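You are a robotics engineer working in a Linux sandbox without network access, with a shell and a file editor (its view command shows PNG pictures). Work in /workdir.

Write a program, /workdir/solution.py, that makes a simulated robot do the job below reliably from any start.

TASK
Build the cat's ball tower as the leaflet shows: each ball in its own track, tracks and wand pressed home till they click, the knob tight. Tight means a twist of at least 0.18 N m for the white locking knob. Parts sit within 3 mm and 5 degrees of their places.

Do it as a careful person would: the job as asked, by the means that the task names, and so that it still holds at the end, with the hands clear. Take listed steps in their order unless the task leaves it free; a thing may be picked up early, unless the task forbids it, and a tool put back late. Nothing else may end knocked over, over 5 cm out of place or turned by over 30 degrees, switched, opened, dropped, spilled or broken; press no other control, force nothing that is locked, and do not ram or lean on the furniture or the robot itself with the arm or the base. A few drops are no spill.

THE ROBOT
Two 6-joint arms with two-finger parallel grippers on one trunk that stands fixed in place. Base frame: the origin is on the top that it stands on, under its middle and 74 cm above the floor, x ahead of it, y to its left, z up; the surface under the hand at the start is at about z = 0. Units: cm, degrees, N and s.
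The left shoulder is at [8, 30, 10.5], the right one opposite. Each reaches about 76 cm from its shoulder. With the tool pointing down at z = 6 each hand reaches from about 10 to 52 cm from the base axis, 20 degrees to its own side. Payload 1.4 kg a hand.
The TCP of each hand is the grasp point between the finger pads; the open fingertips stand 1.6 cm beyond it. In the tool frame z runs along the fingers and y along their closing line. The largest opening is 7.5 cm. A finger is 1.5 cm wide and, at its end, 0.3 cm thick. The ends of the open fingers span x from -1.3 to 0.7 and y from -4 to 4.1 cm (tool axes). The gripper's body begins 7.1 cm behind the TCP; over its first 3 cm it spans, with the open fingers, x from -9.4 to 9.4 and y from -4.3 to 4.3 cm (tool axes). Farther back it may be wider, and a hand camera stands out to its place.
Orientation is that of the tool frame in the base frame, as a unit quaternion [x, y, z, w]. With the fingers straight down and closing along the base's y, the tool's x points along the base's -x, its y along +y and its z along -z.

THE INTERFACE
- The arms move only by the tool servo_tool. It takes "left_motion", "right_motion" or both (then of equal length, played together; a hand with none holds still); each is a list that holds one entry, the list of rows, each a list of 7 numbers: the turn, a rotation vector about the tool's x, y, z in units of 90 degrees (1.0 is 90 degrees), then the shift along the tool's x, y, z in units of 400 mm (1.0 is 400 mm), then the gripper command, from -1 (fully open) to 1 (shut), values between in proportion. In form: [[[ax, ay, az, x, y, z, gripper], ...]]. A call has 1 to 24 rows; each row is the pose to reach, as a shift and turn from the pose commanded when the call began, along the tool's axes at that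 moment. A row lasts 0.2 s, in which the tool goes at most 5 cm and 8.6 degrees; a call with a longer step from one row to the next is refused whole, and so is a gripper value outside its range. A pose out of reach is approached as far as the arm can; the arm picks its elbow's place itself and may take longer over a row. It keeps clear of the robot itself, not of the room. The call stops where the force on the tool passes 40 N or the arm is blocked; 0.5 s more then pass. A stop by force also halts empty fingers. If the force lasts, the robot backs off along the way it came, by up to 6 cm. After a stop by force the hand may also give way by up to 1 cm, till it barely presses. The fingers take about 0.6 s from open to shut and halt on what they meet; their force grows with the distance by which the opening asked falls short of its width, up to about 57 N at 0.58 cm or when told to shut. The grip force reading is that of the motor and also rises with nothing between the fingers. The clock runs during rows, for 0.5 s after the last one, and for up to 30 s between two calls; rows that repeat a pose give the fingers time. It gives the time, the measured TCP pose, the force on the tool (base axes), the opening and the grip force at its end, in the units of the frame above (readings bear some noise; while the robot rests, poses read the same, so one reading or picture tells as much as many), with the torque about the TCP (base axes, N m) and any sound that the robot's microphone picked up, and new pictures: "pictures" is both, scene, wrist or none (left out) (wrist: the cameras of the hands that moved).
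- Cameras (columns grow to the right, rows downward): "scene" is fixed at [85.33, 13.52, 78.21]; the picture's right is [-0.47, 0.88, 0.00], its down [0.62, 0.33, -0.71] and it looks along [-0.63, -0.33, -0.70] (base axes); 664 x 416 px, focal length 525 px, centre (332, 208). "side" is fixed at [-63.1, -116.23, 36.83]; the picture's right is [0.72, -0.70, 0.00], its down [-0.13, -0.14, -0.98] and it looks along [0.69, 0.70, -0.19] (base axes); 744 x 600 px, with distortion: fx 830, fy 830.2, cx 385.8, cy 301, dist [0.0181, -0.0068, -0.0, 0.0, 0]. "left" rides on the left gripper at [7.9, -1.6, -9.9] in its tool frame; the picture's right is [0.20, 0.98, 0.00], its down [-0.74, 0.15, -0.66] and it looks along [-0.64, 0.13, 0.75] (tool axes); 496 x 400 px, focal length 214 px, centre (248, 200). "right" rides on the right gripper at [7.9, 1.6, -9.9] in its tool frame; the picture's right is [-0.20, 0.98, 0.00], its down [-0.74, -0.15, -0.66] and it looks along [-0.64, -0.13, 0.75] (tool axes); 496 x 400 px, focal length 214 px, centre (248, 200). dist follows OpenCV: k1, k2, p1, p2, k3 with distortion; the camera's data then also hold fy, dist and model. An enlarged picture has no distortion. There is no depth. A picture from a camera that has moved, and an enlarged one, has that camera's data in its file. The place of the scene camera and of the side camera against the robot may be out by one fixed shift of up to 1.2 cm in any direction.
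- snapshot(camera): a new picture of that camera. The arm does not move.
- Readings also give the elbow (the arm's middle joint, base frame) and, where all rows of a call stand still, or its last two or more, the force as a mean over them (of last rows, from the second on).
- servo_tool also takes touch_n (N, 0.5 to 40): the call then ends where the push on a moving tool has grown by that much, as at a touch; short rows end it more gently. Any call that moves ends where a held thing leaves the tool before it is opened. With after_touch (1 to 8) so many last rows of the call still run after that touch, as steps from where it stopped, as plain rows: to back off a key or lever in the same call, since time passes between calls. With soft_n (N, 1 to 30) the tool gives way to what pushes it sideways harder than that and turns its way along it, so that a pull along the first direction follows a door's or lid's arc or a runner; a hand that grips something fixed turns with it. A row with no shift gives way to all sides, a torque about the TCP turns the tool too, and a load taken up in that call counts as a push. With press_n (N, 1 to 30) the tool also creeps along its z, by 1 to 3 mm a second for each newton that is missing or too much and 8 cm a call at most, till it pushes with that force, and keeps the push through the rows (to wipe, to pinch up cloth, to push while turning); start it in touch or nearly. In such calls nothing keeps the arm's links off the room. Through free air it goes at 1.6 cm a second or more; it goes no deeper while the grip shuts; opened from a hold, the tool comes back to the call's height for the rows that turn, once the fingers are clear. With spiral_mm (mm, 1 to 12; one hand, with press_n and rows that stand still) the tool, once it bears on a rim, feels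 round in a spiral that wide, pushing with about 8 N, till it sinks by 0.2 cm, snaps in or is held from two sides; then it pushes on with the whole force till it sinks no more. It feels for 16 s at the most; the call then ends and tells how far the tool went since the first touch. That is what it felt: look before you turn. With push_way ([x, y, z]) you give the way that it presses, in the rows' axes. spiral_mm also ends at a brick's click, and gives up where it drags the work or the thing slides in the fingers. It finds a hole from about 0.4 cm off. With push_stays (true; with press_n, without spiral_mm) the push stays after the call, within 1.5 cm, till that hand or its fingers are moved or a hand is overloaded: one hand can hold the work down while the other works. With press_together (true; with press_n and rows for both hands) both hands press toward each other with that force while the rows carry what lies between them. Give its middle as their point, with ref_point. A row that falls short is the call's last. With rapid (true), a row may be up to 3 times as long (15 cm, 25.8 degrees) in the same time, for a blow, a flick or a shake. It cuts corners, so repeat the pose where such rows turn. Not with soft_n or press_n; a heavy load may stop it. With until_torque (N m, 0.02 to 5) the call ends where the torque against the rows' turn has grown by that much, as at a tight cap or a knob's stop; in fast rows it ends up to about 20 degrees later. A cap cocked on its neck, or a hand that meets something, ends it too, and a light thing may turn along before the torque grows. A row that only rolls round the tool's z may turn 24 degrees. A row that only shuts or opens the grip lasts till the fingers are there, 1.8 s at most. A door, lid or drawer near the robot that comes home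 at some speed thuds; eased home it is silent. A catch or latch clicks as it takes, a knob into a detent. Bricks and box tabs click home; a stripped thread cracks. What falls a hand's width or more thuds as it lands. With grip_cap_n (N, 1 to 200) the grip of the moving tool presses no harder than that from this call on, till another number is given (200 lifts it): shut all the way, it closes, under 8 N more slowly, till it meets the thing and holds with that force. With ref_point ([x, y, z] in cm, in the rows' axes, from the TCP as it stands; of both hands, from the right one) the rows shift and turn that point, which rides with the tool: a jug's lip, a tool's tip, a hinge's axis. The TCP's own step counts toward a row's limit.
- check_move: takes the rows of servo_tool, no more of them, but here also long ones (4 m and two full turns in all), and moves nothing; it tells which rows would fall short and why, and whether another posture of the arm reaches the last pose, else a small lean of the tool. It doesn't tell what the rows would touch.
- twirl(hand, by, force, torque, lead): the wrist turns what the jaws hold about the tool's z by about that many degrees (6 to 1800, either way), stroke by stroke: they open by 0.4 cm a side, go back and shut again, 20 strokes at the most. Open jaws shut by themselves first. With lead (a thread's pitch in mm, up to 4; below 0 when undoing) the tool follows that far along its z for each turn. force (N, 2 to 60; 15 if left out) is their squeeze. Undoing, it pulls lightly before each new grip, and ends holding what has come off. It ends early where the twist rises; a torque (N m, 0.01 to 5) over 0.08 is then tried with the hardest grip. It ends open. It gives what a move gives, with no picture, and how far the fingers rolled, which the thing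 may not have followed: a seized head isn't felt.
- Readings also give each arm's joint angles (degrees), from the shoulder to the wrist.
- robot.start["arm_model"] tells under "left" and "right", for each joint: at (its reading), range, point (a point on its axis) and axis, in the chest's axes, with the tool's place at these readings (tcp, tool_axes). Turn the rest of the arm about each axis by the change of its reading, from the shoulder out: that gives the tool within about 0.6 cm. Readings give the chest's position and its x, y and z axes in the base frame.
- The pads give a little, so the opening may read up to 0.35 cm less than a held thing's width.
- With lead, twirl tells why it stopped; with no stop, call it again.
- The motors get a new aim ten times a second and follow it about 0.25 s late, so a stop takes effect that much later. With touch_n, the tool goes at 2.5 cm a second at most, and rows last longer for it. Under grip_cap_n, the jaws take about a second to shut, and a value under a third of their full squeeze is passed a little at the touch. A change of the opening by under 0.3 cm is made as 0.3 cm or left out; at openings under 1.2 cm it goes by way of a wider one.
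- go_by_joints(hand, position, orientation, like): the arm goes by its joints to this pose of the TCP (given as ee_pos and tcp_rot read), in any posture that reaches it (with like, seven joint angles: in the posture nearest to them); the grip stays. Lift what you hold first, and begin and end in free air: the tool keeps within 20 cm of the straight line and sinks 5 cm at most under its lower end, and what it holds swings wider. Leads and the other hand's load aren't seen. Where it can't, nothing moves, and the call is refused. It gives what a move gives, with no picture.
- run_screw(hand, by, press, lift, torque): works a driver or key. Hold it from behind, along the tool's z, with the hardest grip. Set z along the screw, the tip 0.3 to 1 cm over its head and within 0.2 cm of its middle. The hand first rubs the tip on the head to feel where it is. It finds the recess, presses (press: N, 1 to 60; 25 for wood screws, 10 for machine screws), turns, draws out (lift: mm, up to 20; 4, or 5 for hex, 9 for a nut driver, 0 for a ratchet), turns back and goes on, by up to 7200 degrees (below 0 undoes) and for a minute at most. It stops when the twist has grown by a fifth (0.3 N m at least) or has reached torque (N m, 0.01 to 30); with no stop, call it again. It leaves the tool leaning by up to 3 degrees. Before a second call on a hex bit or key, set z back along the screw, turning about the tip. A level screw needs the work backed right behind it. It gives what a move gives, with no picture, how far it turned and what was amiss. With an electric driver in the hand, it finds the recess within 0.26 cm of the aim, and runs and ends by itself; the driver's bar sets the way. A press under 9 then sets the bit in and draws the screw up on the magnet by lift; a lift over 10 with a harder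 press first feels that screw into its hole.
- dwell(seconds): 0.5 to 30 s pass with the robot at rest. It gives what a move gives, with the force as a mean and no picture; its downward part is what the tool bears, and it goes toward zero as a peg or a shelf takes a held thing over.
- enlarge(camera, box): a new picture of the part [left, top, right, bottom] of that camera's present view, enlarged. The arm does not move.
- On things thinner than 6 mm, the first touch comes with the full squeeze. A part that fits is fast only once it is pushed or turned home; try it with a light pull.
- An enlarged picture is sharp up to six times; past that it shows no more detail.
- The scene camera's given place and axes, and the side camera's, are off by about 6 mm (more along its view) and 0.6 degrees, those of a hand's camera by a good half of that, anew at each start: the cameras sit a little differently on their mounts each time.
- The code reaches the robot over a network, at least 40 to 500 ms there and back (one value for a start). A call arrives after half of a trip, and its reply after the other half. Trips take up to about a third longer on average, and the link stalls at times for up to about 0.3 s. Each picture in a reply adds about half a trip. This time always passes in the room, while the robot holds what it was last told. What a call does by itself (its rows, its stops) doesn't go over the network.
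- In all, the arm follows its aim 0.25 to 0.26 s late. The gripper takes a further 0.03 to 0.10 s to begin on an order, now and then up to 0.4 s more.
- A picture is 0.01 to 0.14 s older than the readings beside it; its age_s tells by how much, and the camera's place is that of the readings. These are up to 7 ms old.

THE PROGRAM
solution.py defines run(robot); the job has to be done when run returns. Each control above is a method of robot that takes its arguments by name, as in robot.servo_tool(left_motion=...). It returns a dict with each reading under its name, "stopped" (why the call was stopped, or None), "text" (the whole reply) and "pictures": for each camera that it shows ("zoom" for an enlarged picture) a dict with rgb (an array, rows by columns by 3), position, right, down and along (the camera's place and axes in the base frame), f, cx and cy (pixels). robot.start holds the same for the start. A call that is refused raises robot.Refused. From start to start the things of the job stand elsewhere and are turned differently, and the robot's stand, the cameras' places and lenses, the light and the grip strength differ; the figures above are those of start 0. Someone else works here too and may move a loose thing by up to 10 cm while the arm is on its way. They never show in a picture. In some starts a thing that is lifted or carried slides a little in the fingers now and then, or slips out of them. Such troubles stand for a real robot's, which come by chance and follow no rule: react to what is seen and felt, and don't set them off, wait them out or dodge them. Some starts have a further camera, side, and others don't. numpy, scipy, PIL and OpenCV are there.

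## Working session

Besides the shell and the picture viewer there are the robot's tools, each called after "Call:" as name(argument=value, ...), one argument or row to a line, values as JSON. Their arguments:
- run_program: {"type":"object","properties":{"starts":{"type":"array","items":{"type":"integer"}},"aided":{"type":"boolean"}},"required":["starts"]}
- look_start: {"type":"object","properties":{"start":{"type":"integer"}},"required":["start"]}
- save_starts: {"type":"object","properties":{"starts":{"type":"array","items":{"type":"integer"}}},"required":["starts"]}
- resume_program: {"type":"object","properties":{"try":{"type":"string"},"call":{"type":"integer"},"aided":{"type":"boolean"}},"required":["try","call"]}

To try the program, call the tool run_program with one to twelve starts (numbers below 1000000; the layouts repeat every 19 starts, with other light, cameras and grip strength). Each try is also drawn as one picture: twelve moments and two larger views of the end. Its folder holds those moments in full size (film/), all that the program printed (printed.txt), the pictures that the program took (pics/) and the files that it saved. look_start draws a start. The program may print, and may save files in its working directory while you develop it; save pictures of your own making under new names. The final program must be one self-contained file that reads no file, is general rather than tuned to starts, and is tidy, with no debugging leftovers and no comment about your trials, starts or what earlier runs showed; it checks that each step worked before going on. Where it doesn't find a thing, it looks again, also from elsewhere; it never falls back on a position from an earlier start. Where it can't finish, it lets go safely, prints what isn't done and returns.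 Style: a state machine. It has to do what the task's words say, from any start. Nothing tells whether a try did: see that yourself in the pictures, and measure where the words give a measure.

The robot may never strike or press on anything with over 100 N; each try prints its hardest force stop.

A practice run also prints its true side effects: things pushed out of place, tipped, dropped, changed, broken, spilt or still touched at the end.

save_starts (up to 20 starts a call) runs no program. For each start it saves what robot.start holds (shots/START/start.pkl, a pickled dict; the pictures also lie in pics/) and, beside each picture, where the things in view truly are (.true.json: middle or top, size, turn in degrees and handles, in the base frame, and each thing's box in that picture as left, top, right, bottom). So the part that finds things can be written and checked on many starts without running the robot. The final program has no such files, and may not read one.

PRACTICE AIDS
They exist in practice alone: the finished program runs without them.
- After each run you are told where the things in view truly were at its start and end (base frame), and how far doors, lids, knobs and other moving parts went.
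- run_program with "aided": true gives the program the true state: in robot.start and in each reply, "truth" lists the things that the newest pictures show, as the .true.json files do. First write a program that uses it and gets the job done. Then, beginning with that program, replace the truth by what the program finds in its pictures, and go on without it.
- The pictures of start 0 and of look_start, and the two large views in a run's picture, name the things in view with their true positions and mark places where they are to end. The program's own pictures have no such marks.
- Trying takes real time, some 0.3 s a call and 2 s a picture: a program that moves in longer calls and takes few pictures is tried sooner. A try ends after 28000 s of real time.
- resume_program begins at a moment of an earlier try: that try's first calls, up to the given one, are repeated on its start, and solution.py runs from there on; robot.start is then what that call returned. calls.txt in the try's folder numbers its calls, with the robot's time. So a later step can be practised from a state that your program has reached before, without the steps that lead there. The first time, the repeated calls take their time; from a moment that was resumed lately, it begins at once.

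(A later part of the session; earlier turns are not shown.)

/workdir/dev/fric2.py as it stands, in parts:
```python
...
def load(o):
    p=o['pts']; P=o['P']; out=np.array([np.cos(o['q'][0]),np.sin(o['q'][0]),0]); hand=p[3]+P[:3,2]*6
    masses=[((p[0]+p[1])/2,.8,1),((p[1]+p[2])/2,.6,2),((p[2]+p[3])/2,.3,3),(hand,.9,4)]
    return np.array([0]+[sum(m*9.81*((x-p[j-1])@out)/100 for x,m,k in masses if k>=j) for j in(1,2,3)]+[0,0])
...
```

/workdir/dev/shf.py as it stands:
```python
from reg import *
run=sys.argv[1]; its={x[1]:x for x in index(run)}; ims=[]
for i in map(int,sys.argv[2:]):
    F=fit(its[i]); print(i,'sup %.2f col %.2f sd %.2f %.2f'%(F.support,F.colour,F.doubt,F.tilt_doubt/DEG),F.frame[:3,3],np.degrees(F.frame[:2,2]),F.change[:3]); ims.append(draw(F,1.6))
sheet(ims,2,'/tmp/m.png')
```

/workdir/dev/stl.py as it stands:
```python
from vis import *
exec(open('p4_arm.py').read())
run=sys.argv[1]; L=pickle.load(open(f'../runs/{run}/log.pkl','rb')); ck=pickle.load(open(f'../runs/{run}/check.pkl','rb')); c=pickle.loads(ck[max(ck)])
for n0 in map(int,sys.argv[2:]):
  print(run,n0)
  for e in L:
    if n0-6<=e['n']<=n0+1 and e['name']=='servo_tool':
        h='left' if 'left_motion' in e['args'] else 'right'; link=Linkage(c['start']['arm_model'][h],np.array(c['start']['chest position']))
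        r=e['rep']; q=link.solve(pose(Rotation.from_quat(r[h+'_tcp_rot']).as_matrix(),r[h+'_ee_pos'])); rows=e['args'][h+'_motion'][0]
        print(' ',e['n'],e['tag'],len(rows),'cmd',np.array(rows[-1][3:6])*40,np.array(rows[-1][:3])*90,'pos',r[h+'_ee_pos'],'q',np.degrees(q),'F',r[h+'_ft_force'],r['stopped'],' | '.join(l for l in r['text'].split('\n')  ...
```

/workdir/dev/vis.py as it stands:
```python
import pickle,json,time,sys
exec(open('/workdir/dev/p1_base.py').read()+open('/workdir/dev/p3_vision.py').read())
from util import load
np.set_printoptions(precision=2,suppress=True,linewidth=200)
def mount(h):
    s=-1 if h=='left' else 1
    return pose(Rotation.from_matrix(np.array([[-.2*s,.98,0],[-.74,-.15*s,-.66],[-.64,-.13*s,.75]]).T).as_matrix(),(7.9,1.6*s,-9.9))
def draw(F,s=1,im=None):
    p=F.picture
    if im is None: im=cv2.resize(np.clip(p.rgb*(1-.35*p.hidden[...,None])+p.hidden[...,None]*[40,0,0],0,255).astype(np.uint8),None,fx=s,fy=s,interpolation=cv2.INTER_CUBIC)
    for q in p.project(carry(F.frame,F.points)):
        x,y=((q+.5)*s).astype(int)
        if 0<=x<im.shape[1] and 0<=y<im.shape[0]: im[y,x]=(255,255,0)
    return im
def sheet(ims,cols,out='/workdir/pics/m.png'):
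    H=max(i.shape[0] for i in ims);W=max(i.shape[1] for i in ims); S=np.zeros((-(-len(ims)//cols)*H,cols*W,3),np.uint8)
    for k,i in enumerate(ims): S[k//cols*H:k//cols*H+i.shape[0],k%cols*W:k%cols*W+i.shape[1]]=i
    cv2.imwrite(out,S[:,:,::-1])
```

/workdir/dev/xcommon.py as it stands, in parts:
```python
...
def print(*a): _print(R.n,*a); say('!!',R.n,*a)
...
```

Call:
run_program(
  starts=[103,108,110,120,121,122],
  aided=true,
)

```text
start 103: the program ran to its end; ended at 857 s after 501 calls; force stops 0; side effects: none; picture: runs/029_start103/film.png
truly, at the start (base frame, cm): purple track foot middle [28.7, 11.6, 3.0], turned 124.0 degrees; yellow track ball middle [18.7, -15.5, 2.2], turned -91.0 degrees; pink track ball middle [18.6, -23.5, 2.2], turned -91.0 degrees; green track ball middle [18.8, -7.5, 2.2], turned -91.0 degrees; blue track cover middle [38.9, 46.2, 1.3], turned -92.0 degrees; teal track middle [25.7, 37.3, 3.2], turned -92.0 degrees; orange track middle [32.2, -10.6, 4.1], turned -91.0 degrees; white locking knob middle [27.6, -23.6, 1.7], turned -91.0 degrees; red teaser wand middle [37.1, -24.2, 5.2], turned -91.0 degrees; white track tray middle [30.9, 40.6, 0.6], turned -92.0 degrees; grey ball tray middle [28.2, -15.6, 0.9], turned -91.0 degrees; ball tower leaflet middle [58.4, 14.3, 13.3], turned -90.0 degrees; purple t-shirt middle [59.2, 63.8, 4.4], its own corners (two of the hem, then the upper outer ends) [[49.8, 63.0, 0.3], [60.2, 65.6, 0.2], [51.1, 50.9, 1.2], [52.3, 69.7, 0.1]], the middle of its top edge [70.2, 60.6, 0.5], 12% lying open; model tower middle [83.0, 33.0, 0.6], turned -172.0 degrees
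truly, at the end (base frame, cm): purple track foot middle [28.7, 11.4, 3.0], turned 124.0 degrees; yellow track ball middle [23.4, 15.8, 2.5], turned -57.0 degrees; pink track ball middle [25.9, 6.7, 7.1], turned -7.0 degrees; green track ball middle [25.2, 13.9, 11.7], turned -56.0 degrees; blue track cover middle [28.7, 11.4, 15.0], turned -159.0 degrees; teal track middle [28.7, 11.4, 7.7], turned -154.0 degrees; orange track middle [28.7, 11.4, 13.2], turned -74.0 degrees; white locking knob middle [28.7, 11.4, 17.2], turned -18.0 degrees; red teaser wand middle [28.7, 11.4, 22.0], turned -39.0 degrees; white track tray middle [30.9, 40.6, 0.6], turned -92.0 degrees; grey ball tray middle [28.2, -15.6, 0.9], turned -91.0 degrees
459 The knob is tight: it stood 0.33 N m.
501 The ball tower is built.

start 108: the program ran to its end; ended at 940 s after 556 calls; force stops 0; side effects: none; picture: runs/029_start108/film.png
truly, at the start (base frame, cm): purple track foot middle [25.0, 15.8, 3.0], turned 147.0 degrees; yellow track ball middle [19.9, -14.4, 2.2], turned -96.0 degrees; pink track ball middle [19.1, -22.3, 2.2], turned -96.0 degrees; green track ball middle [20.7, -6.4, 2.2], turned -96.0 degrees; blue track cover middle [37.6, 49.4, 1.3], turned -98.0 degrees; teal track middle [23.6, 41.8, 3.2], turned -98.0 degrees; orange track middle [33.9, -10.7, 4.1], turned -96.0 degrees; white locking knob middle [28.1, -23.2, 1.7], turned -96.0 degrees; red teaser wand middle [37.5, -24.7, 5.2], turned -96.0 degrees; grey ball tray middle [29.4, -15.3, 0.9], turned -96.0 degrees; white track tray middle [29.0, 44.6, 0.6], turned -98.0 degrees; ball tower leaflet middle [56.4, 14.1, 13.3], turned -91.0 degrees; purple t-shirt middle [59.2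, 63.8, 4.4], its own corners (two of the hem, then the upper outer ends) [[49.8, 63.0, 0.3], [60.2, 65.6, 0.2], [51.1, 50.9, 1.2], [52.3, 69.7, 0.1]], the middle of its top edge [70.2, 60.6, 0.5], 12% lying open
truly, at the end (base frame, cm): purple track foot middle [24.9, 15.7, 3.0], turned 146.0 degrees; yellow track ball middle [22.3, 9.6, 2.5], turned -76.0 degrees; pink track ball middle [29.4, 12.2, 7.1], turned -55.0 degrees; green track ball middle [28.5, 13.1, 11.7], turned -62.0 degrees; blue track cover middle [24.9, 15.7, 15.0], turned -168.0 degrees; teal track middle [24.9, 15.7, 7.7], turned -170.0 degrees; orange track middle [24.9, 15.7, 13.2], turned -63.0 degrees; white locking knob middle [24.9, 15.7, 17.2], turned -24.0 degrees; red teaser wand middle [24.9, 15.7, 22.0], turned -38.0 degrees; white track tray middle [29.0, 44.6, 0.6], turned -98.0 degrees; grey ball tray middle [29.4, -15.3, 0.9], turned -96.0 degrees
493 The knob is tight: it stood 0.41 N m.
556 The ball tower is built.

start 110: the program ran to its end; ended at 851 s after 509 calls; force stops 0; side effects: none; picture: runs/029_start110/film.png
truly, at the start (base frame, cm): purple track foot middle [28.9, 17.9, 3.0], turned 172.0 degrees; yellow track ball middle [19.5, -13.7, 2.2], turned -91.0 degrees; pink track ball middle [19.4, -21.7, 2.2], turned -91.0 degrees; green track ball middle [19.6, -5.7, 2.2], turned -91.0 degrees; blue track cover middle [36.7, 54.9, 1.3], turned -85.0 degrees; teal track middle [24.7, 44.4, 3.2], turned -85.0 degrees; orange track middle [33.1, -8.9, 4.1], turned -91.0 degrees; white locking knob middle [28.4, -21.8, 1.7], turned -91.0 degrees; red teaser wand middle [37.9, -22.5, 5.2], turned -91.0 degrees; ball tower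 leaflet middle [57.2, 17.1, 13.3], turned -90.0 degrees; grey ball tray middle [29.0, -13.9, 0.9], turned -91.0 degrees; white track tray middle [29.4, 48.3, 0.6], turned -85.0 degrees; purple t-shirt middle [59.2, 63.8, 4.4], its own corners (two of the hem, then the upper outer ends) [[49.8, 63.0, 0.3], [60.2, 65.6, 0.2], [51.1, 50.9, 1.2], [52.3, 69.7, 0.1]], the middle of its top edge [70.2, 60.6, 0.5], 12% lying open; test frame middle [25.0, 37.8, -26.7], turned -90.0 degrees; red memory module middle [19.5, 19.7, -26.4], turned -90.0 degrees; model tower middle [83.0, 33.0, 0.6], turned -172.0 degrees
truly, at the end (base frame, cm): purple track foot middle [28.8, 17.7, 3.0], turned 172.0 degrees; yellow track ball middle [34.9, 14.5, 2.5], turned -49.0 degrees; pink track ball middle [34.3, 16.2, 7.1], turned -67.0 degrees; green track ball middle [33.0, 16.3, 11.7], turned -62.0 degrees; blue track cover middle [28.8, 17.8, 15.0], turned -150.0 degrees; teal track middle [28.8, 17.7, 7.7], turned -150.0 degrees; orange track middle [28.8, 17.7, 13.2], turned -63.0 degrees; white locking knob middle [28.8, 17.7, 17.2], turned -10.0 degrees; red teaser wand middle [28.8, 17.7, 22.0], turned -60.0 degrees; white track tray middle [29.4, 48.3, 0.6], turned -85.0 degrees; grey ball tray middle [29.0, -13.9, 0.9], turned -91.0 degrees
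464 The knob is tight: it stood 0.41 N m.
509 The ball tower is built.

start 120: the program ran to its end; ended at 912 s after 541 calls; force stops 0; side effects: none; picture: runs/029_start120/film.png
truly, at the start (base frame, cm): purple track foot middle [23.7, -30.1, 3.0], turned -86.0 degrees; yellow track ball middle [21.3, -55.6, 2.2], turned -89.0 degrees; pink track ball middle [21.4, -63.6, 2.2], turned -89.0 degrees; green track ball middle [21.2, -47.6, 2.2], turned -89.0 degrees; blue track cover middle [37.2, 2.1, 1.3], turned -109.0 degrees; teal track middle [22.0, -2.6, 3.2], turned -109.0 degrees; orange track middle [34.7, -50.5, 4.1], turned -89.0 degrees; white locking knob middle [30.4, -63.5, 1.7], turned -89.0 degrees; red teaser wand middle [39.9, -63.9, 5.2], turned -89.0 degrees; ball tower leaflet middle [57.9, -25.3, 13.3], turned -90.0 degrees; purple t-shirt middle [59.2, 23.8, 4.4], its own corners (two of the hem, then the upper outer ends) [[49.8, 23.0, 0.3], [60.2, 25.6, 0.2], [51.1, 10.9, 1.2], [52.3, 29.7, 0.1]], the middle of its top edge [70.2, 20.6, 0.5], 12% lying open; grey ball tray middle [30.8, -55.5, 0.9], turned -89.0 degrees; white track tray middle [27.9, -1.0, 0.6], turned -109.0 degrees; game token middle [80.0, -40.0, -0.3], turned 90.0 degrees; game token middle [80.0, -40.0, -0.8], turned 60.0 degrees; game token middle [80.0, -40.0, -1.2], turned 30.0 degrees
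truly, at the end (base frame, cm): purple track foot middle [23.6, -30.2, 3.0], turned -87.0 degrees; yellow track ball middle [30.5, -29.8, 2.5], turned -31.0 degrees; pink track ball middle [29.2, -29.9, 7.1], turned -23.0 degrees; green track ball middle [28.1, -30.4, 11.7], turned -37.0 degrees; blue track cover middle [23.6, -30.2, 15.0], turned -158.0 degrees; teal track middle [23.6, -30.2, 7.7], turned -171.0 degrees; orange track middle [23.6, -30.2, 13.2], turned -55.0 degrees; white locking knob middle [23.6, -30.2, 17.2], turned -13.0 degrees; red teaser wand middle [23.6, -30.2, 22.0], turned -45.0 degrees; grey ball tray middle [30.8, -55.5, 0.9], turned -89.0 degrees
487 The knob is tight: it stood 0.33 N m.
541 The ball tower is built.

start 121: the program ran to its end; ended at 911 s after 554 calls; force stops 0; side effects: none; picture: runs/029_start121/film.png
truly, at the start (base frame, cm): purple track foot middle [27.8, -25.6, 3.0], turned 47.0 degrees; yellow track ball middle [20.8, -55.8, 2.2], turned -88.0 degrees; pink track ball middle [21.1, -63.8, 2.2], turned -88.0 degrees; green track ball middle [20.5, -47.8, 2.2], turned -88.0 degrees; blue track cover middle [32.9, 14.7, 1.3], turned -72.0 degrees; teal track middle [23.7, 1.7, 3.2], turned -72.0 degrees; orange track middle [34.1, -50.3, 4.1], turned -88.0 degrees; white locking knob middle [30.1, -63.5, 1.7], turned -88.0 degrees; red teaser wand middle [39.6, -63.6, 5.2], turned -88.0 degrees; ball tower leaflet middle [58.5, -29.6, 13.3], turned -91.0 degrees; purple t-shirt middle [59.2, 23.8, 4.4], its own corners (two of the hem, then the upper outer ends) [[49.8, 23.0, 0.3], [60.2, 25.6, 0.2], [51.1, 10.9, 1.2], [52.3, 29.7, 0.1]], the middle of its top edge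 [70.2, 20.6, 0.5], 12% lying open; white track tray middle [27.3, 6.6, 0.6], turned -72.0 degrees; grey ball tray middle [30.3, -55.4, 0.9], turned -88.0 degrees; game token middle [80.0, -40.0, -0.3], turned 90.0 degrees; game token middle [80.0, -40.0, -0.8], turned 60.0 degrees; game token middle [80.0, -40.0, -1.2], turned 30.0 degrees
truly, at the end (base frame, cm): purple track foot middle [27.9, -25.9, 3.0], turned 46.0 degrees; yellow track ball middle [34.4, -24.4, 2.5], turned -13.0 degrees; pink track ball middle [33.3, -24.3, 7.1], turned -8.0 degrees; green track ball middle [32.1, -25.1, 11.7], turned -23.0 degrees; blue track cover middle [27.9, -25.9, 15.0], turned -122.0 degrees; teal track middle [27.9, -25.9, 7.7], turned -124.0 degrees; orange track middle [27.9, -25.9, 13.2], turned -87.0 degrees; white locking knob middle [27.9, -25.9, 17.2], turned 22.0 degrees; red teaser wand middle [27.9, -25.9, 22.0], turned -29.0 degrees; grey ball tray middle [30.3, -55.4, 0.9], turned -88.0 degrees
117 approach: the orange track has moved
127 approach: something is in the way to the orange track
499 The knob is tight: it stood 0.37 N m.
554 The ball tower is built.

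start 122: the program ran to its end; ended at 1078 s after 547 calls; force stops 0; side effects: none; picture: runs/029_start122/film.png
truly, at the start (base frame, cm): purple track foot middle [28.7, 11.6, 3.0], turned 124.0 degrees; yellow track ball middle [18.7, -15.5, 2.2], turned -91.0 degrees; pink track ball middle [18.6, -23.5, 2.2], turned -91.0 degrees; green track ball middle [18.8, -7.5, 2.2], turned -91.0 degrees; blue track cover middle [38.9, 46.2, 1.3], turned -92.0 degrees; teal track middle [25.7, 37.3, 3.2], turned -92.0 degrees; orange track middle [32.2, -10.6, 4.1], turned -91.0 degrees; white locking knob middle [27.6, -23.6, 1.7], turned -91.0 degrees; red teaser wand middle [37.1, -24.2, 5.2], turned -91.0 degrees; white track tray middle [30.9, 40.6, 0.6], turned -92.0 degrees; grey ball tray middle [28.2, -15.6, 0.9], turned -91.0 degrees; ball tower leaflet middle [58.4, 14.3, 13.3], turned -90.0 degrees; purple t-shirt middle [59.2, 63.8, 4.4], its own corners (two of the hem, then the upper outer ends) [[49.8, 63.0, 0.3], [60.2, 65.6, 0.2], [51.1, 50.9, 1.2], [52.3, 69.7, 0.1]], the middle of its top edge [70.2, 60.6, 0.5], 12% lying open; model tower middle [83.0, 33.0, 0.6], turned -172.0 degrees
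truly, at the end (base frame, cm): purple track foot middle [28.4, 11.4, 3.0], turned 124.0 degrees; yellow track ball middle [23.2, 15.4, 2.5], turned -56.0 degrees; pink track ball middle [25.9, 6.6, 7.1], turned -7.0 degrees; blue track cover middle [28.4, 11.4, 15.0], turned -159.0 degrees; teal track middle [28.4, 11.4, 7.7], turned -153.0 degrees; orange track middle [28.4, 11.4, 13.2], turned -73.0 degrees; white locking knob middle [28.4, 11.4, 17.2], turned -18.0 degrees; red teaser wand middle [28.4, 11.4, 22.0], turned -39.0 degrees; white track tray middle [30.9, 40.6, 0.6], turned -92.0 degrees; grey ball tray middle [28.2, -15.6, 0.9], turned -91.0 degrees
466 The knob is tight: it stood 0.34 N m.
547 The ball tower is built.
```

```bash
cd /workdir; grep -h SETTLE runs/029_*/say.txt | awk '{print $3,$4}' | sort | uniq -c; grep SETTLE runs/029_*/say.txt | awk '$9>0.45' ; awk '/STATE approach orange/{p=1} p' runs/029_start121/say.txt | cut -c1-170 | head -34; cd dev; python stl.py 029_start121 126
```

```text
      5 align True
      1 approach False
      3 approach True
      4 grasp True
      8 insert True
runs/029_start108/say.txt:   SETTLE 145 align True calls 3 miss 0.53 within 0.12
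runs/029_start121/say.txt:   SETTLE 126 approach False calls 3 miss 1.01 within 0.20
114 STATE approach orange track right 0 0 t 199.7
  fit63 116 orange1 sup 0.64 col 1.00 seen 5.71 sd 0.01 0.16 [ 36.03 -54.3    0.03] axis [ 0.18 -0.02] chg [ 1.87 -1.87 -0.14]
!! 117 approach: the orange track has moved
117 STATE choose orange track right 0 0 t 206.0
117 STATE approach orange track right 0 0 t 206.0
  fit64 119 orange1 sup 0.57 col 0.99 seen 8.40 sd 0.00 0.09 [ 36.1  -54.18   0.08] axis [ 0.39 -0.17] chg [ 0.61 -0.1  -0.09]
  fit65 123 orange1 sup 0.55 col 0.99 seen 8.24 sd 0.00 0.08 [ 36.05 -54.11   0.48] axis [ 0.16 -0.04] chg [0.45 0.61 0.22]
   SETTLE 126 approach False calls 3 miss 1.01 within 0.20
!! 127 approach: something is in the way to the orange track
127 STATE search orange track right 0 0 t 222.4
  fit66 132 purple2 sup 0.64 col 0.95 seen 11.67 sd 0.01 0.06 [ 26.62 -25.06   0.13] axis [-0.06 -0.33] chg [ 1.07 -0.06  0.13]
  fit67 133 green1 sup 0.77 col 0.95 seen 0.60 sd 0.04 0.30 [ 19.73 -47.64  -0.09] axis [ 0. -0.] chg [ 0.12 -0.22 -0.49]
  fit68 134 white1 sup 0.11 col 0.87 seen 1.17 sd 0.08 0.30 [ 17.92 -44.29   0.67] axis [ 0.01 -0.02] chg [ 1.8  -1.27  0.27]
  fit69 135 white1 sup 0.19 col 0.08 seen 1.24 sd 0.28 0.30 [ 38.28 -22.02   0.36] axis [0. 0.] chg [-0.32  0.04 -0.04]
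  fit70 136 white1 sup 0.36 col 0.02 seen 1.22 sd 0.13 0.27 [ 35.   -23.93  -0.08] axis [0.09 0.02] chg [ 0.17  0.2  -0.48]
  fit71 137 red3 sup 0.22 col 0.04 seen 1.22 sd 0.11 0.26 [ 32.15 -52.97   0.62] axis [0.09 0.02] chg [ 0.95  1.3  -0.08]
  fit72 137 red3 sup 0.22 col 0.04 seen 1.22 sd 0.10 0.26 [ 32.18 -53.03   0.57] axis [0.07 0.05] chg [ 0.85  1.24 -0.13]
  fit73 137 red3 sup 0.24 col 0.19 seen 1.25 sd 0.11 0.67 [ 31.59 -51.64   2.09] axis [-10.26  -1.22] chg [0.39 2.63 1.39]
  fit74 141 orange1 sup 0.58 col 0.99 seen 8.44 sd 0.01 0.09 [ 36.15 -54.22   0.3 ] axis [0.03 0.02] chg [ 0.05  0.28 -0.1 ]
  fit75 142 white1 sup 0.65 col 1.00 seen 1.16 sd 0.05 0.24 [ 29.12 -63.12   0.38] axis [-0.18  0.1 ] chg [-0.03 -0.07 -0.02]
  fit76 143 red3 sup 0.80 col 0.94 seen 1.18 sd 0.04 0.19 [ 38.68 -63.47   0.45] axis [0.12 0.01] chg [ 0.28 -0.54 -0.25]
  fit77 148 blue1 sup 0.77 col 0.99 seen 2.34 sd 0.01 0.18 [33.05 14.63  0.47] axis [-0.35 -0.36] chg [ 0.47 -0.09  0.07]
148 STATE choose orange track right 0 0 t 251.9
150 STATE approach orange track right 0 50 t 258.9
  fit78 152 orange1 sup 0.55 col 1.00 seen 8.47 sd 0.01 0.10 [ 35.98 -54.     0.33] axis [ 0.2  -0.06] chg [ 0.4   0.06 -0.  ]
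  fit79 156 orange1 sup 0.58 col 1.00 seen 8.24 sd 0.01 0.08 [ 35.93 -54.07   0.31] axis [ 0.29 -0.02] chg [ 0.49 -0.21 -0.04]
  fit80 158 orange1 sup 0.55 col 0.98 seen 6.95 sd 0.01 0.10 [ 35.99 -54.05   0.29] axis [-0.26 -0.15] chg [ 0.59 -0.13 -0.05]
158 STATE grasp orange track right 0 50 t 271.5
160 STATE carry_over orange track right 0 0 t 276.5
  fit81 163 orange1 sup 0.56 col 0.99 seen 6.57 sd 0.01 0.12 [ 26.46 -25.24  10.74] axis [-0.17  1.25] chg [ 0.02 -0.01 -1.56]
  fit82 163 purple2 sup 0.52 col 0.98 seen 4.15 sd 0.01 0.15 [ 26.17 -25.15   0.1 ] axis [0.1  0.02] chg [-0.34 -0.01  0.09]
   offset [ 0.27 -0.1   1.13] aim [0. 0.] [('orange', [28.0, -25.7, 14.3], 1, -86.0), ('foot', [27.8, -25.6, 3.0], 0, 47.0)]
163 STATE align orange track right 0 0 t 282.7
  fit83 166 orange1 sup 0.57 col 0.99 seen 6.61 sd 0.01 0.11 [ 26.2  -25.09  11.57] axis [-0.01 -0.12] chg [-0.01  0.02 -0.03]
029_start121 126
  120 approach 6 cmd [ 0.4  -0.14  2.53] [ 0.03  3.22 -1.26] pos [36.56, -55.31, 10.73] q [-38.74  36.93  59.26  80.99  -2.17   0.25] F [0.3, 0.7, 2.7] None right joints allow a turn about the tool's z of: [120.0, -120.0]
  121 approach 3 cmd [-0.18 -0.15 -1.55] [ 0.03 -3.29  0.19] pos [36.55, -55.35, 10.06] q [-38.83  36.79  61.02  79.4   -2.06   0.17] F [10.5, -6.4, 2.1] None right joints allow a turn about the tool's z of: [120.0, -120.0]
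  122 approach 3 cmd [-0.22 -0.08 -1.08] [ 0.09 -0.71  0.03] pos [36.56, -55.49, 10.36] q [-38.98  36.86  60.19  79.9   -2.09   0.27] F [0.4, 1.4, -4.7] None right joints allow a turn about the tool's z of: [120.0, -120.0]
  124 approach 10 cmd [1.03 0.4  8.9 ] [ 0.07  3.26 -0.21] pos [36.71, -56.05, 4.59] q [-38.98  36.78  73.37  65.66  -3.27   0.34] F [3.6, -1.9, 4.9] None right joints allow a turn about the tool's z of: [120.0, -120.0]
  125 approach 3 cmd [0.44 0.69 0.38] [-2.34  0.98 -0.2 ] pos [36.91, -56.21, 4.49] q [-39.02  36.71  73.64  64.77  -3.15   0.29] F [5.4, -3.6, 9.5] None right joints allow a turn about the tool's z of: [120.0, -120.0]
  126 approach 7 cmd [-1.48 -0.64 -2.11] [ 2.68 -4.43  0.79] pos [36.98, -56.31, 4.62] q [-38.99  36.5   73.66  64.53  -3.36   0.3 ] F [-2.3, 2.4, -1.2] None right joints allow a turn about the tool's z of: [120.0, -120.0]
  127 approach 12 cmd [-0.8  -0.49 -8.96] [-0.01 -2.14  0.12] pos [36.82, -56.26, 14.46] q [-39.09  33.77  55.3   81.99  -3.29   0.18] F [-7.5, 7.3, -4.3] None right joints allow a turn about the tool's z of: [120.0, -120.0]
```

```bash
cd /workdir; python - <<'E'
import pickle
L=pickle.load(open('/workdir/runs/029_start121/log.pkl','rb'))
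for e in L:
    if e['n'] in(116,119,123,131,141,143,158,163) and 'truth' in e['rep']: print(e['n'],[(t['name'][:9],t['centre'],t.get('tilt')) for t in e['rep']['truth'] if any(k in t['name'] for k in('orange','wand','knob','green'))])
E
ls runs/029_start121/film; cd dev; python shf.py 029_start121 64 65 78 80
```

```text
116 [('green tra', [20.5, -47.8, 2.2], 0), ('orange tr', [37.1, -54.5, 4.1], 0), ('white loc', [30.1, -63.5, 1.7], 0), ('red tease', [39.6, -63.6, 5.2], 0)]
119 [('green tra', [20.5, -47.8, 2.2], 0), ('orange tr', [37.1, -54.5, 4.1], 0), ('white loc', [30.1, -63.5, 1.7], 0), ('red tease', [39.6, -63.6, 5.2], 0)]
123 [('green tra', [20.5, -47.8, 2.2], 0), ('orange tr', [37.1, -54.5, 4.1], 0), ('white loc', [30.1, -63.5, 1.7], 0), ('red tease', [39.6, -63.6, 5.2], 0)]
131 [('green tra', [20.5, -47.8, 2.2], 0), ('orange tr', [37.1, -54.5, 4.1], 0), ('white loc', [30.1, -63.5, 1.7], 0), ('red tease', [39.6, -63.6, 5.2], 0)]
141 [('green tra', [20.5, -47.8, 2.2], 0), ('orange tr', [37.1, -54.5, 4.1], 0), ('white loc', [30.1, -63.5, 1.7], 0), ('red tease', [39.6, -63.6, 5.2], 0)]
143 [('green tra', [20.5, -47.8, 2.2], 0), ('orange tr', [37.1, -54.5, 4.1], 0), ('white loc', [30.1, -63.5, 1.7], 0), ('red tease', [39.6, -63.6, 5.2], 0)]
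158 [('green tra', [20.5, -47.8, 2.2], 0), ('orange tr', [37.1, -54.5, 4.1], 0), ('white loc', [30.1, -63.5, 1.7], 0), ('red tease', [39.6, -63.6, 5.2], 0)]
163 [('green tra', [20.5, -47.8, 2.2], 0), ('orange tr', [28.0, -25.7, 14.3], 1), ('white loc', [30.1, -63.5, 1.7], 0), ('red tease', [39.6, -63.6, 5.2], 0)]
00_0s.png
01_53s.png
02_80s.png
03_118s.png
04_170s.png
05_216s.png
06_306s.png
07_381s.png
08_533s.png
09_735s.png
10_815s.png
11_911s.png
64 sup 0.57 col 0.99 sd 0.00 0.09 [ 36.1  -54.18   0.08] [ 0.39 -0.17] [ 0.61 -0.1  -0.09]
65 sup 0.55 col 0.99 sd 0.00 0.08 [ 36.05 -54.11   0.48] [ 0.16 -0.04] [0.45 0.61 0.22]
78 sup 0.55 col 1.00 sd 0.01 0.10 [ 35.98 -54.     0.33] [ 0.2  -0.06] [ 0.4   0.06 -0.  ]
80 sup 0.55 col 0.98 sd 0.01 0.10 [ 35.99 -54.05   0.29] [-0.26 -0.15] [ 0.59 -0.13 -0.05]
```

View /tmp/m.png

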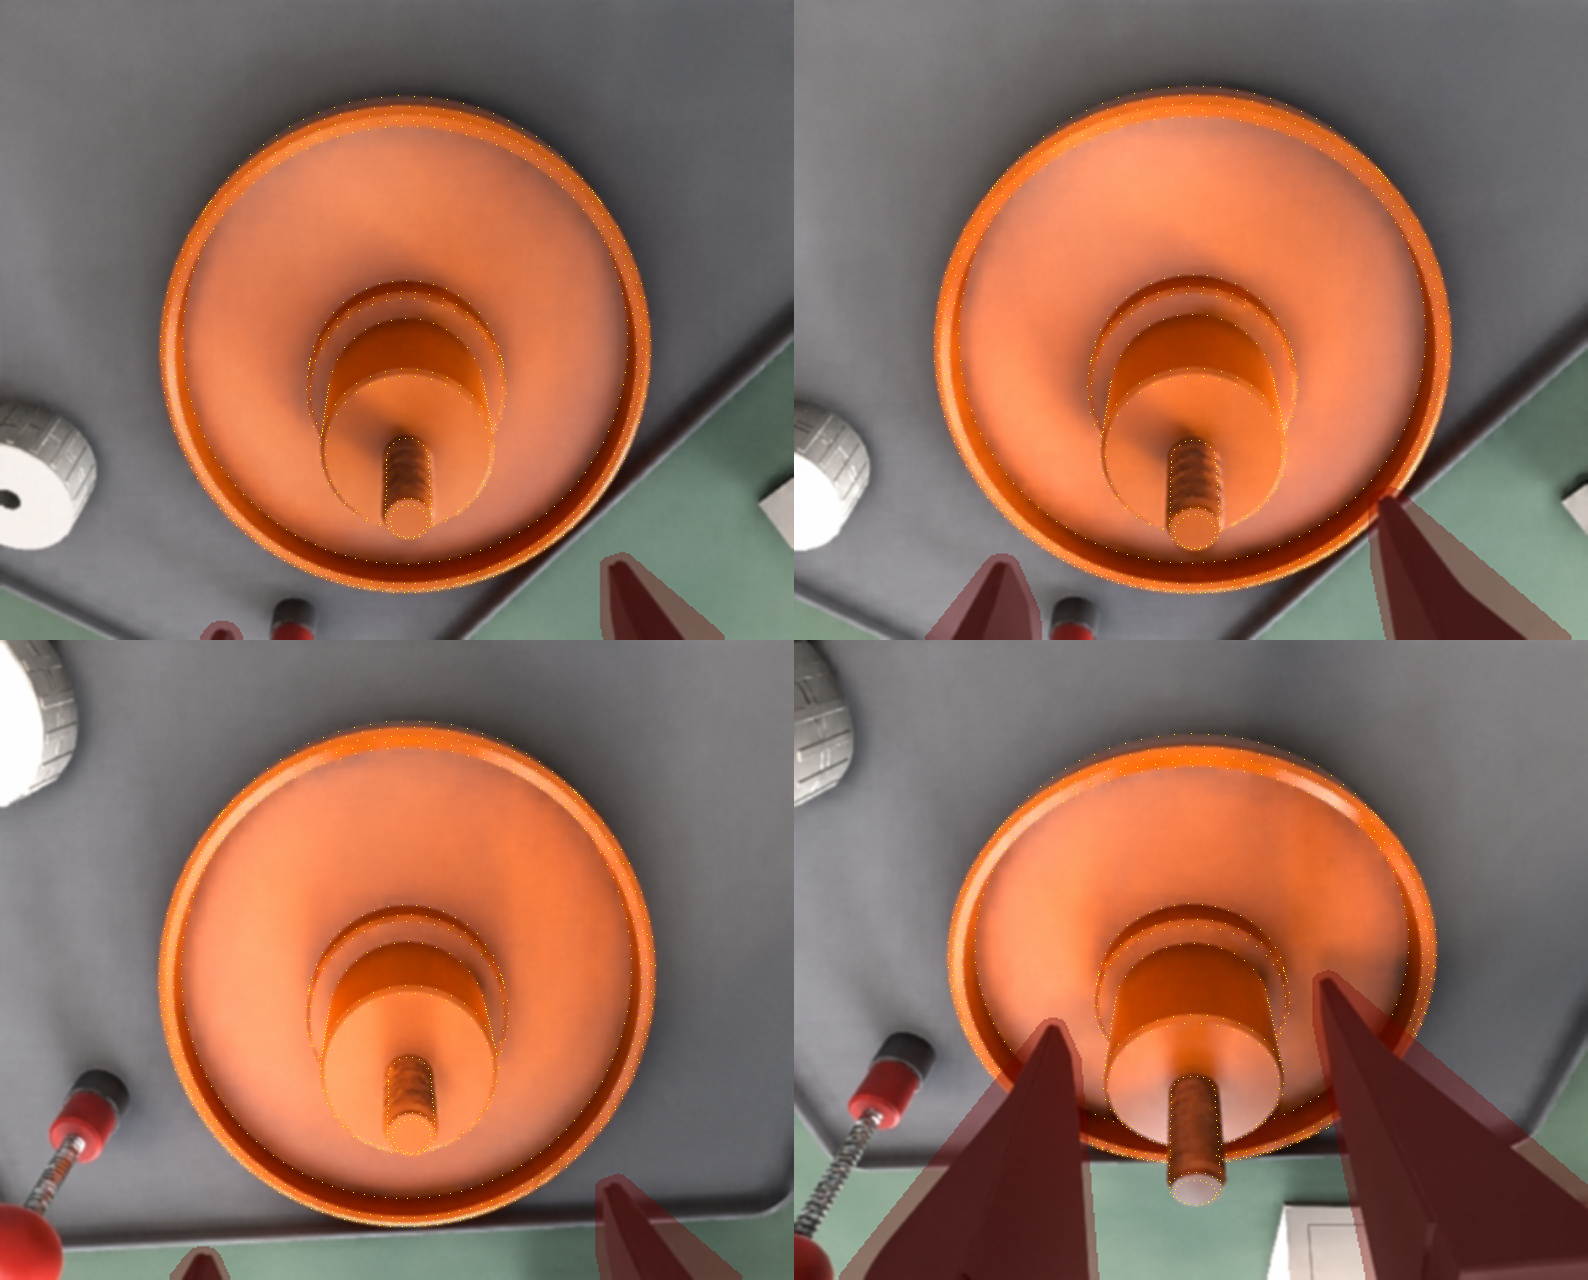

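```bash
cd /workdir/dev; cat feas2.py; ls ../shots | wc -l; ls ../shots/0 ../shots/0/pics
```

```text
import pickle,json,glob
exec(''.join(open(f).read() for f in ('p1_base.py','p3_vision.py','p4_arm.py','p5_job.py')))
np.set_printoptions(precision=1,suppress=True,linewidth=200)
class Rb:
    def __init__(s,n): s.start=pickle.load(open(f'../shots/{n}/start.pkl','rb'))
def truth(n):
    T={}
    for f in glob.glob(f'../shots/{n}/pics/*.true.json'):
        d=json.load(open(f))
        for t in (d if isinstance(d,list) else d.get('things',d.get('truth'))): T[t['name']]=t
    return T
NAMES={'foot':'purple track foot','yellow ball':'yellow track ball','pink ball':'pink track ball','green ball':'green track ball','cover':'blue track cover','teal track':'teal track','orange track':'orange track','knob':'white locking knob','wand':'red teaser wand'}
def job(n):
    J=Job(Rb(n)); T=truth(n)
    for k,v in NAMES.items():
        if v in T: J.places[k]=np.r_[T[v]['centre'][:2],J.floor(k)]
    return J
K=np.array([80,80,80,10,10,10.])
if __name__=='__main__':
  for n in range(19):
    J=job(n)
    for arm in J.arms.values():
        r=arm.link.radius(J.places['foot'])
        if r>56: continue
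        out=[]
        for lean in range(20,75,5):
            P=J.hold_pose(arm,'wand',J.seat(arm,'wand'),lean*DEG); q=arm.solve(P)
            if min(arm.ease(P),arm.ease(shifted(P,2*UP)))<0: out.append('  .   ');continue
            Fm=0
            for F in range(2,42,2):
                c=q+arm.link.jacobian(q)[2]*-F/100/K
                if arm.ease(arm.link.forward(c))<-1.5: break
                Fm=F
            g='wand' in J.places and arm.ease(J.hold_pose(arm,'wand',J.places['wand'],lean*DEG))>0
            out.append('%d:%2d%s'%(lean,Fm,'g' if g else ' '))
        print('%2d %-5s r %.0f rw %.0f'%(n,arm.hand,r,arm.link.radius(J.places['wand']) if 'wand' in J.places else -1),' '.join(out))
  print(arm.link.low/DEG,arm.link.high/DEG,arm.link.drop,arm.link.tool,arm.link.upper,arm.link.fore,arm.link.shoulder_up,arm.link.shoulder_out)
19
../shots/0:
pics
start.pkl

../shots/0/pics:
000_left.json
000_left.png
000_left.true.json
000_right.json
000_right.png
000_right.true.json
000_scene.json
000_scene.png
000_scene.true.json
000_side.json
000_side.png
000_side.true.json
```

```bash
cd /workdir/dev; wc -l p1_base.py p3_vision.py p4_arm.py p5_job.py; cat p1_base.py
```

```text
  167 p1_base.py
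  393 p3_vision.py
  232 p4_arm.py
  664 p5_job.py
 1456 total
"""Builds the cat's ball tower with two soft arms and their hand cameras.

The job is a state machine (class Job, at the end). Below it lie the arm (kinematics,
friction compensation, self-calibration), the planner (which hand, how far it leans) and
the vision (colour search, then an edge fit of each part's known turned profile).
Lengths are in cm. Angles are in radians unless they are called degrees.
"""
from collections import namedtuple

import cv2
import numpy as np
from scipy.spatial.transform import Rotation

UP = np.array([0.0, 0.0, 1.0])
DEG = np.pi / 180
HANDS = ("left", "right")
WIDE_OPEN = 7.5


# ---------------------------------------------------------------- geometry

def turn(vector):
    return Rotation.from_rotvec(vector).as_matrix()


def turn_of(matrix):
    return Rotation.from_matrix(matrix).as_rotvec()


def pose(rotation=None, position=(0.0, 0.0, 0.0)):
    result = np.eye(4)
    if rotation is not None:
        result[:3, :3] = rotation
    result[:3, 3] = position
    return result


def inverse(frame):
    return pose(frame[:3, :3].T, -frame[:3, :3].T @ frame[:3, 3])


def carry(frame, points):
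    return np.asarray(points) @ frame[:3, :3].T + frame[:3, 3]


def shifted(frame, shift):
    return pose(frame[:3, :3], frame[:3, 3] + shift)


def unit(vector):
    vector = np.asarray(vector, float)
    return vector / np.maximum(np.linalg.norm(vector, axis=-1, keepdims=True), 1e-9)


def swing(source, target):
    """The smallest rotation that takes one direction to another."""
    axis = np.cross(source, target)
    return turn(unit(axis) * np.arctan2(np.linalg.norm(axis), np.dot(source, target)))


def angle_between(first, second):
    return float(np.arccos(np.clip(np.dot(unit(first), unit(second)), -1, 1)))


def about(axis, angle):
    """Rotation about the x, y or z axis (0, 1 or 2)."""
    c, s = np.cos(angle), np.sin(angle)
    i, j = (axis + 1) % 3, (axis + 2) % 3
    result = np.eye(3)
    result[i, i], result[i, j], result[j, i], result[j, j] = c, -s, s, c
    return result


FINGERS_DOWN = np.diag([-1.0, 1.0, -1.0])


def attitude(heading, lean):
    """Fingers down, their tips leaning towards the heading, their closing line level."""
    return about(2, heading) @ about(1, -lean) @ FINGERS_DOWN


# ---------------------------------------------------------------- kinematics

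class Linkage:
    """Closed-form kinematics. Joints: yaw, shoulder, elbow, wrist pitch, side tilt, roll."""

    def __init__(self, model, chest):
        at, limits = np.radians(model["at"]), np.radians(model["range"])
        points, axes = np.array(model["point"]) + chest, np.array(model["axis"])
        self.base = points[0, :2]
        self.shoulder_out = np.linalg.norm(points[1, :2] - self.base)
        self.shoulder_up = points[1, 2]
        self.upper = np.linalg.norm(points[3] - points[1])
        self.fore = np.linalg.norm(points[4] - points[3])
        self.crook = at[1] + at[3] - np.arccos((points[4, 2] - points[3, 2]) / self.fore)
        centre = points[6] + axes[6] * np.dot(points[5] - points[6], axes[6])
        self.drop = np.linalg.norm(centre - points[4])
        self.tool = np.array(model["tool_axes"]) @ (np.array(model["tcp"]) + chest - centre)
        side = (limits[5, 1] - limits[5, 0]) / 2
        self.low = np.array([-140 * DEG, limits[1, 0], self.crook, limits[4, 0], -side, limits[6, 0]])
        self.high = np.array([140 * DEG, limits[1, 1], limits[3, 1], limits[4, 1], side, limits[6, 1]])

    def chain(self, q):
        """Shoulder, elbow, wrist and wrist centre, and the tool's pose."""
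        out = np.array([np.cos(q[0]), np.sin(q[0]), 0.0])
        points = [np.r_[self.base, self.shoulder_up] + self.shoulder_out * out]
        slopes = (q[1], q[1] + q[2] - self.crook, q[1] + q[2] + q[3])
        for length, slope in zip((self.upper, self.fore, self.drop), slopes):
            points.append(points[-1] + length * (np.sin(slope) * out + np.cos(slope) * UP))
        rotation = (about(2, q[0]) @ about(1, slopes[2] - np.pi) @ about(0, q[4])
                    @ FINGERS_DOWN @ about(2, q[5]))
        return np.array(points), pose(rotation, points[-1] + rotation @ self.tool)

    def forward(self, q):
        return self.chain(q)[1]

    def solve(self, frame):
        """Joints for a tool pose. Beyond the reach the elbow comes out below its limit."""
        centre = frame[:3, 3] - frame[:3, :3] @ self.tool
        offset = centre[:2] - self.base
        yaw = np.arctan2(offset[1], offset[0])
        local = about(2, -yaw) @ frame[:3, :3] @ FINGERS_DOWN
        pitch = np.arctan2(local[0, 2], local[2, 2])
        side = -np.arcsin(np.clip(local[1, 2], -1, 1))
        roll = -np.arctan2(local[1, 0], local[1, 1])
        out = np.hypot(*offset) + self.drop * np.sin(pitch) - self.shoulder_out
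        up = centre[2] + self.drop * np.cos(pitch) - self.shoulder_up
        cosine = (out ** 2 + up ** 2 - self.upper ** 2 - self.fore ** 2) / (2 * self.upper * self.fore)
        bend = np.arccos(max(cosine, -1)) if cosine <= 1 else -np.sqrt(cosine - 1)
        shoulder = np.arctan2(out, up) - np.arctan2(self.fore * np.sin(bend), self.upper + self.fore * np.cos(bend))
        elbow = bend + self.crook
        return np.array([yaw, shoulder, elbow, np.pi + pitch - shoulder - elbow, side, roll])

    def slack(self, q):
        """Distance from the nearest joint limit; a nearly straight elbow counts as one."""
        return min(np.min(q - self.low), np.min(self.high - q), (q[2] - self.crook - 14 * DEG) / 2)

    def jacobian(self, q):
        """Shift and turn of the tool (base axes) for each joint."""
        points, frame = self.chain(q)
        across = np.array([-np.sin(q[0]), np.cos(q[0]), 0.0])
        side = np.cross(across, unit(points[2] - points[3]))
        axes = np.array([UP, across, across, across, side, frame[:3, 2]])
        pivots = np.array([np.r_[self.base, 0.0], *points, points[3]])
        return np.vstack([np.cross(axes, frame[:3, 3] - pivots).T, axes.T])

    def levers(self, q):
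        """The lever of the hand's weight about each joint."""
        slopes = self.jacobian(q)
        return np.cross(slopes[3:, 5], 15 * UP) @ slopes[3:] - slopes[2]

    def dead_band(self, q):
        """How far friction lets each joint trail its command. The shoulder's grows with its load."""
        return np.radians([0.35, max(0.04 * self.levers(q)[1], 0.2), 0.95, 0.78, 0.62, 0.58])

    def heading(self, position):
        return np.arctan2(position[1] - self.base[1], position[0] - self.base[0])

    def radius(self, position):
        return np.hypot(position[1] - self.base[1], position[0] - self.base[0])

    def point(self, heading, radius, height):
        return np.r_[self.base + radius * np.array([np.cos(heading), np.sin(heading)]), height]

    def aimed(self, position, lean, twist=0.0):
        """A tool pose that leans away from the arm's base, twisted about the vertical."""
        return pose(attitude(self.heading(position) + twist, lean), position)
```

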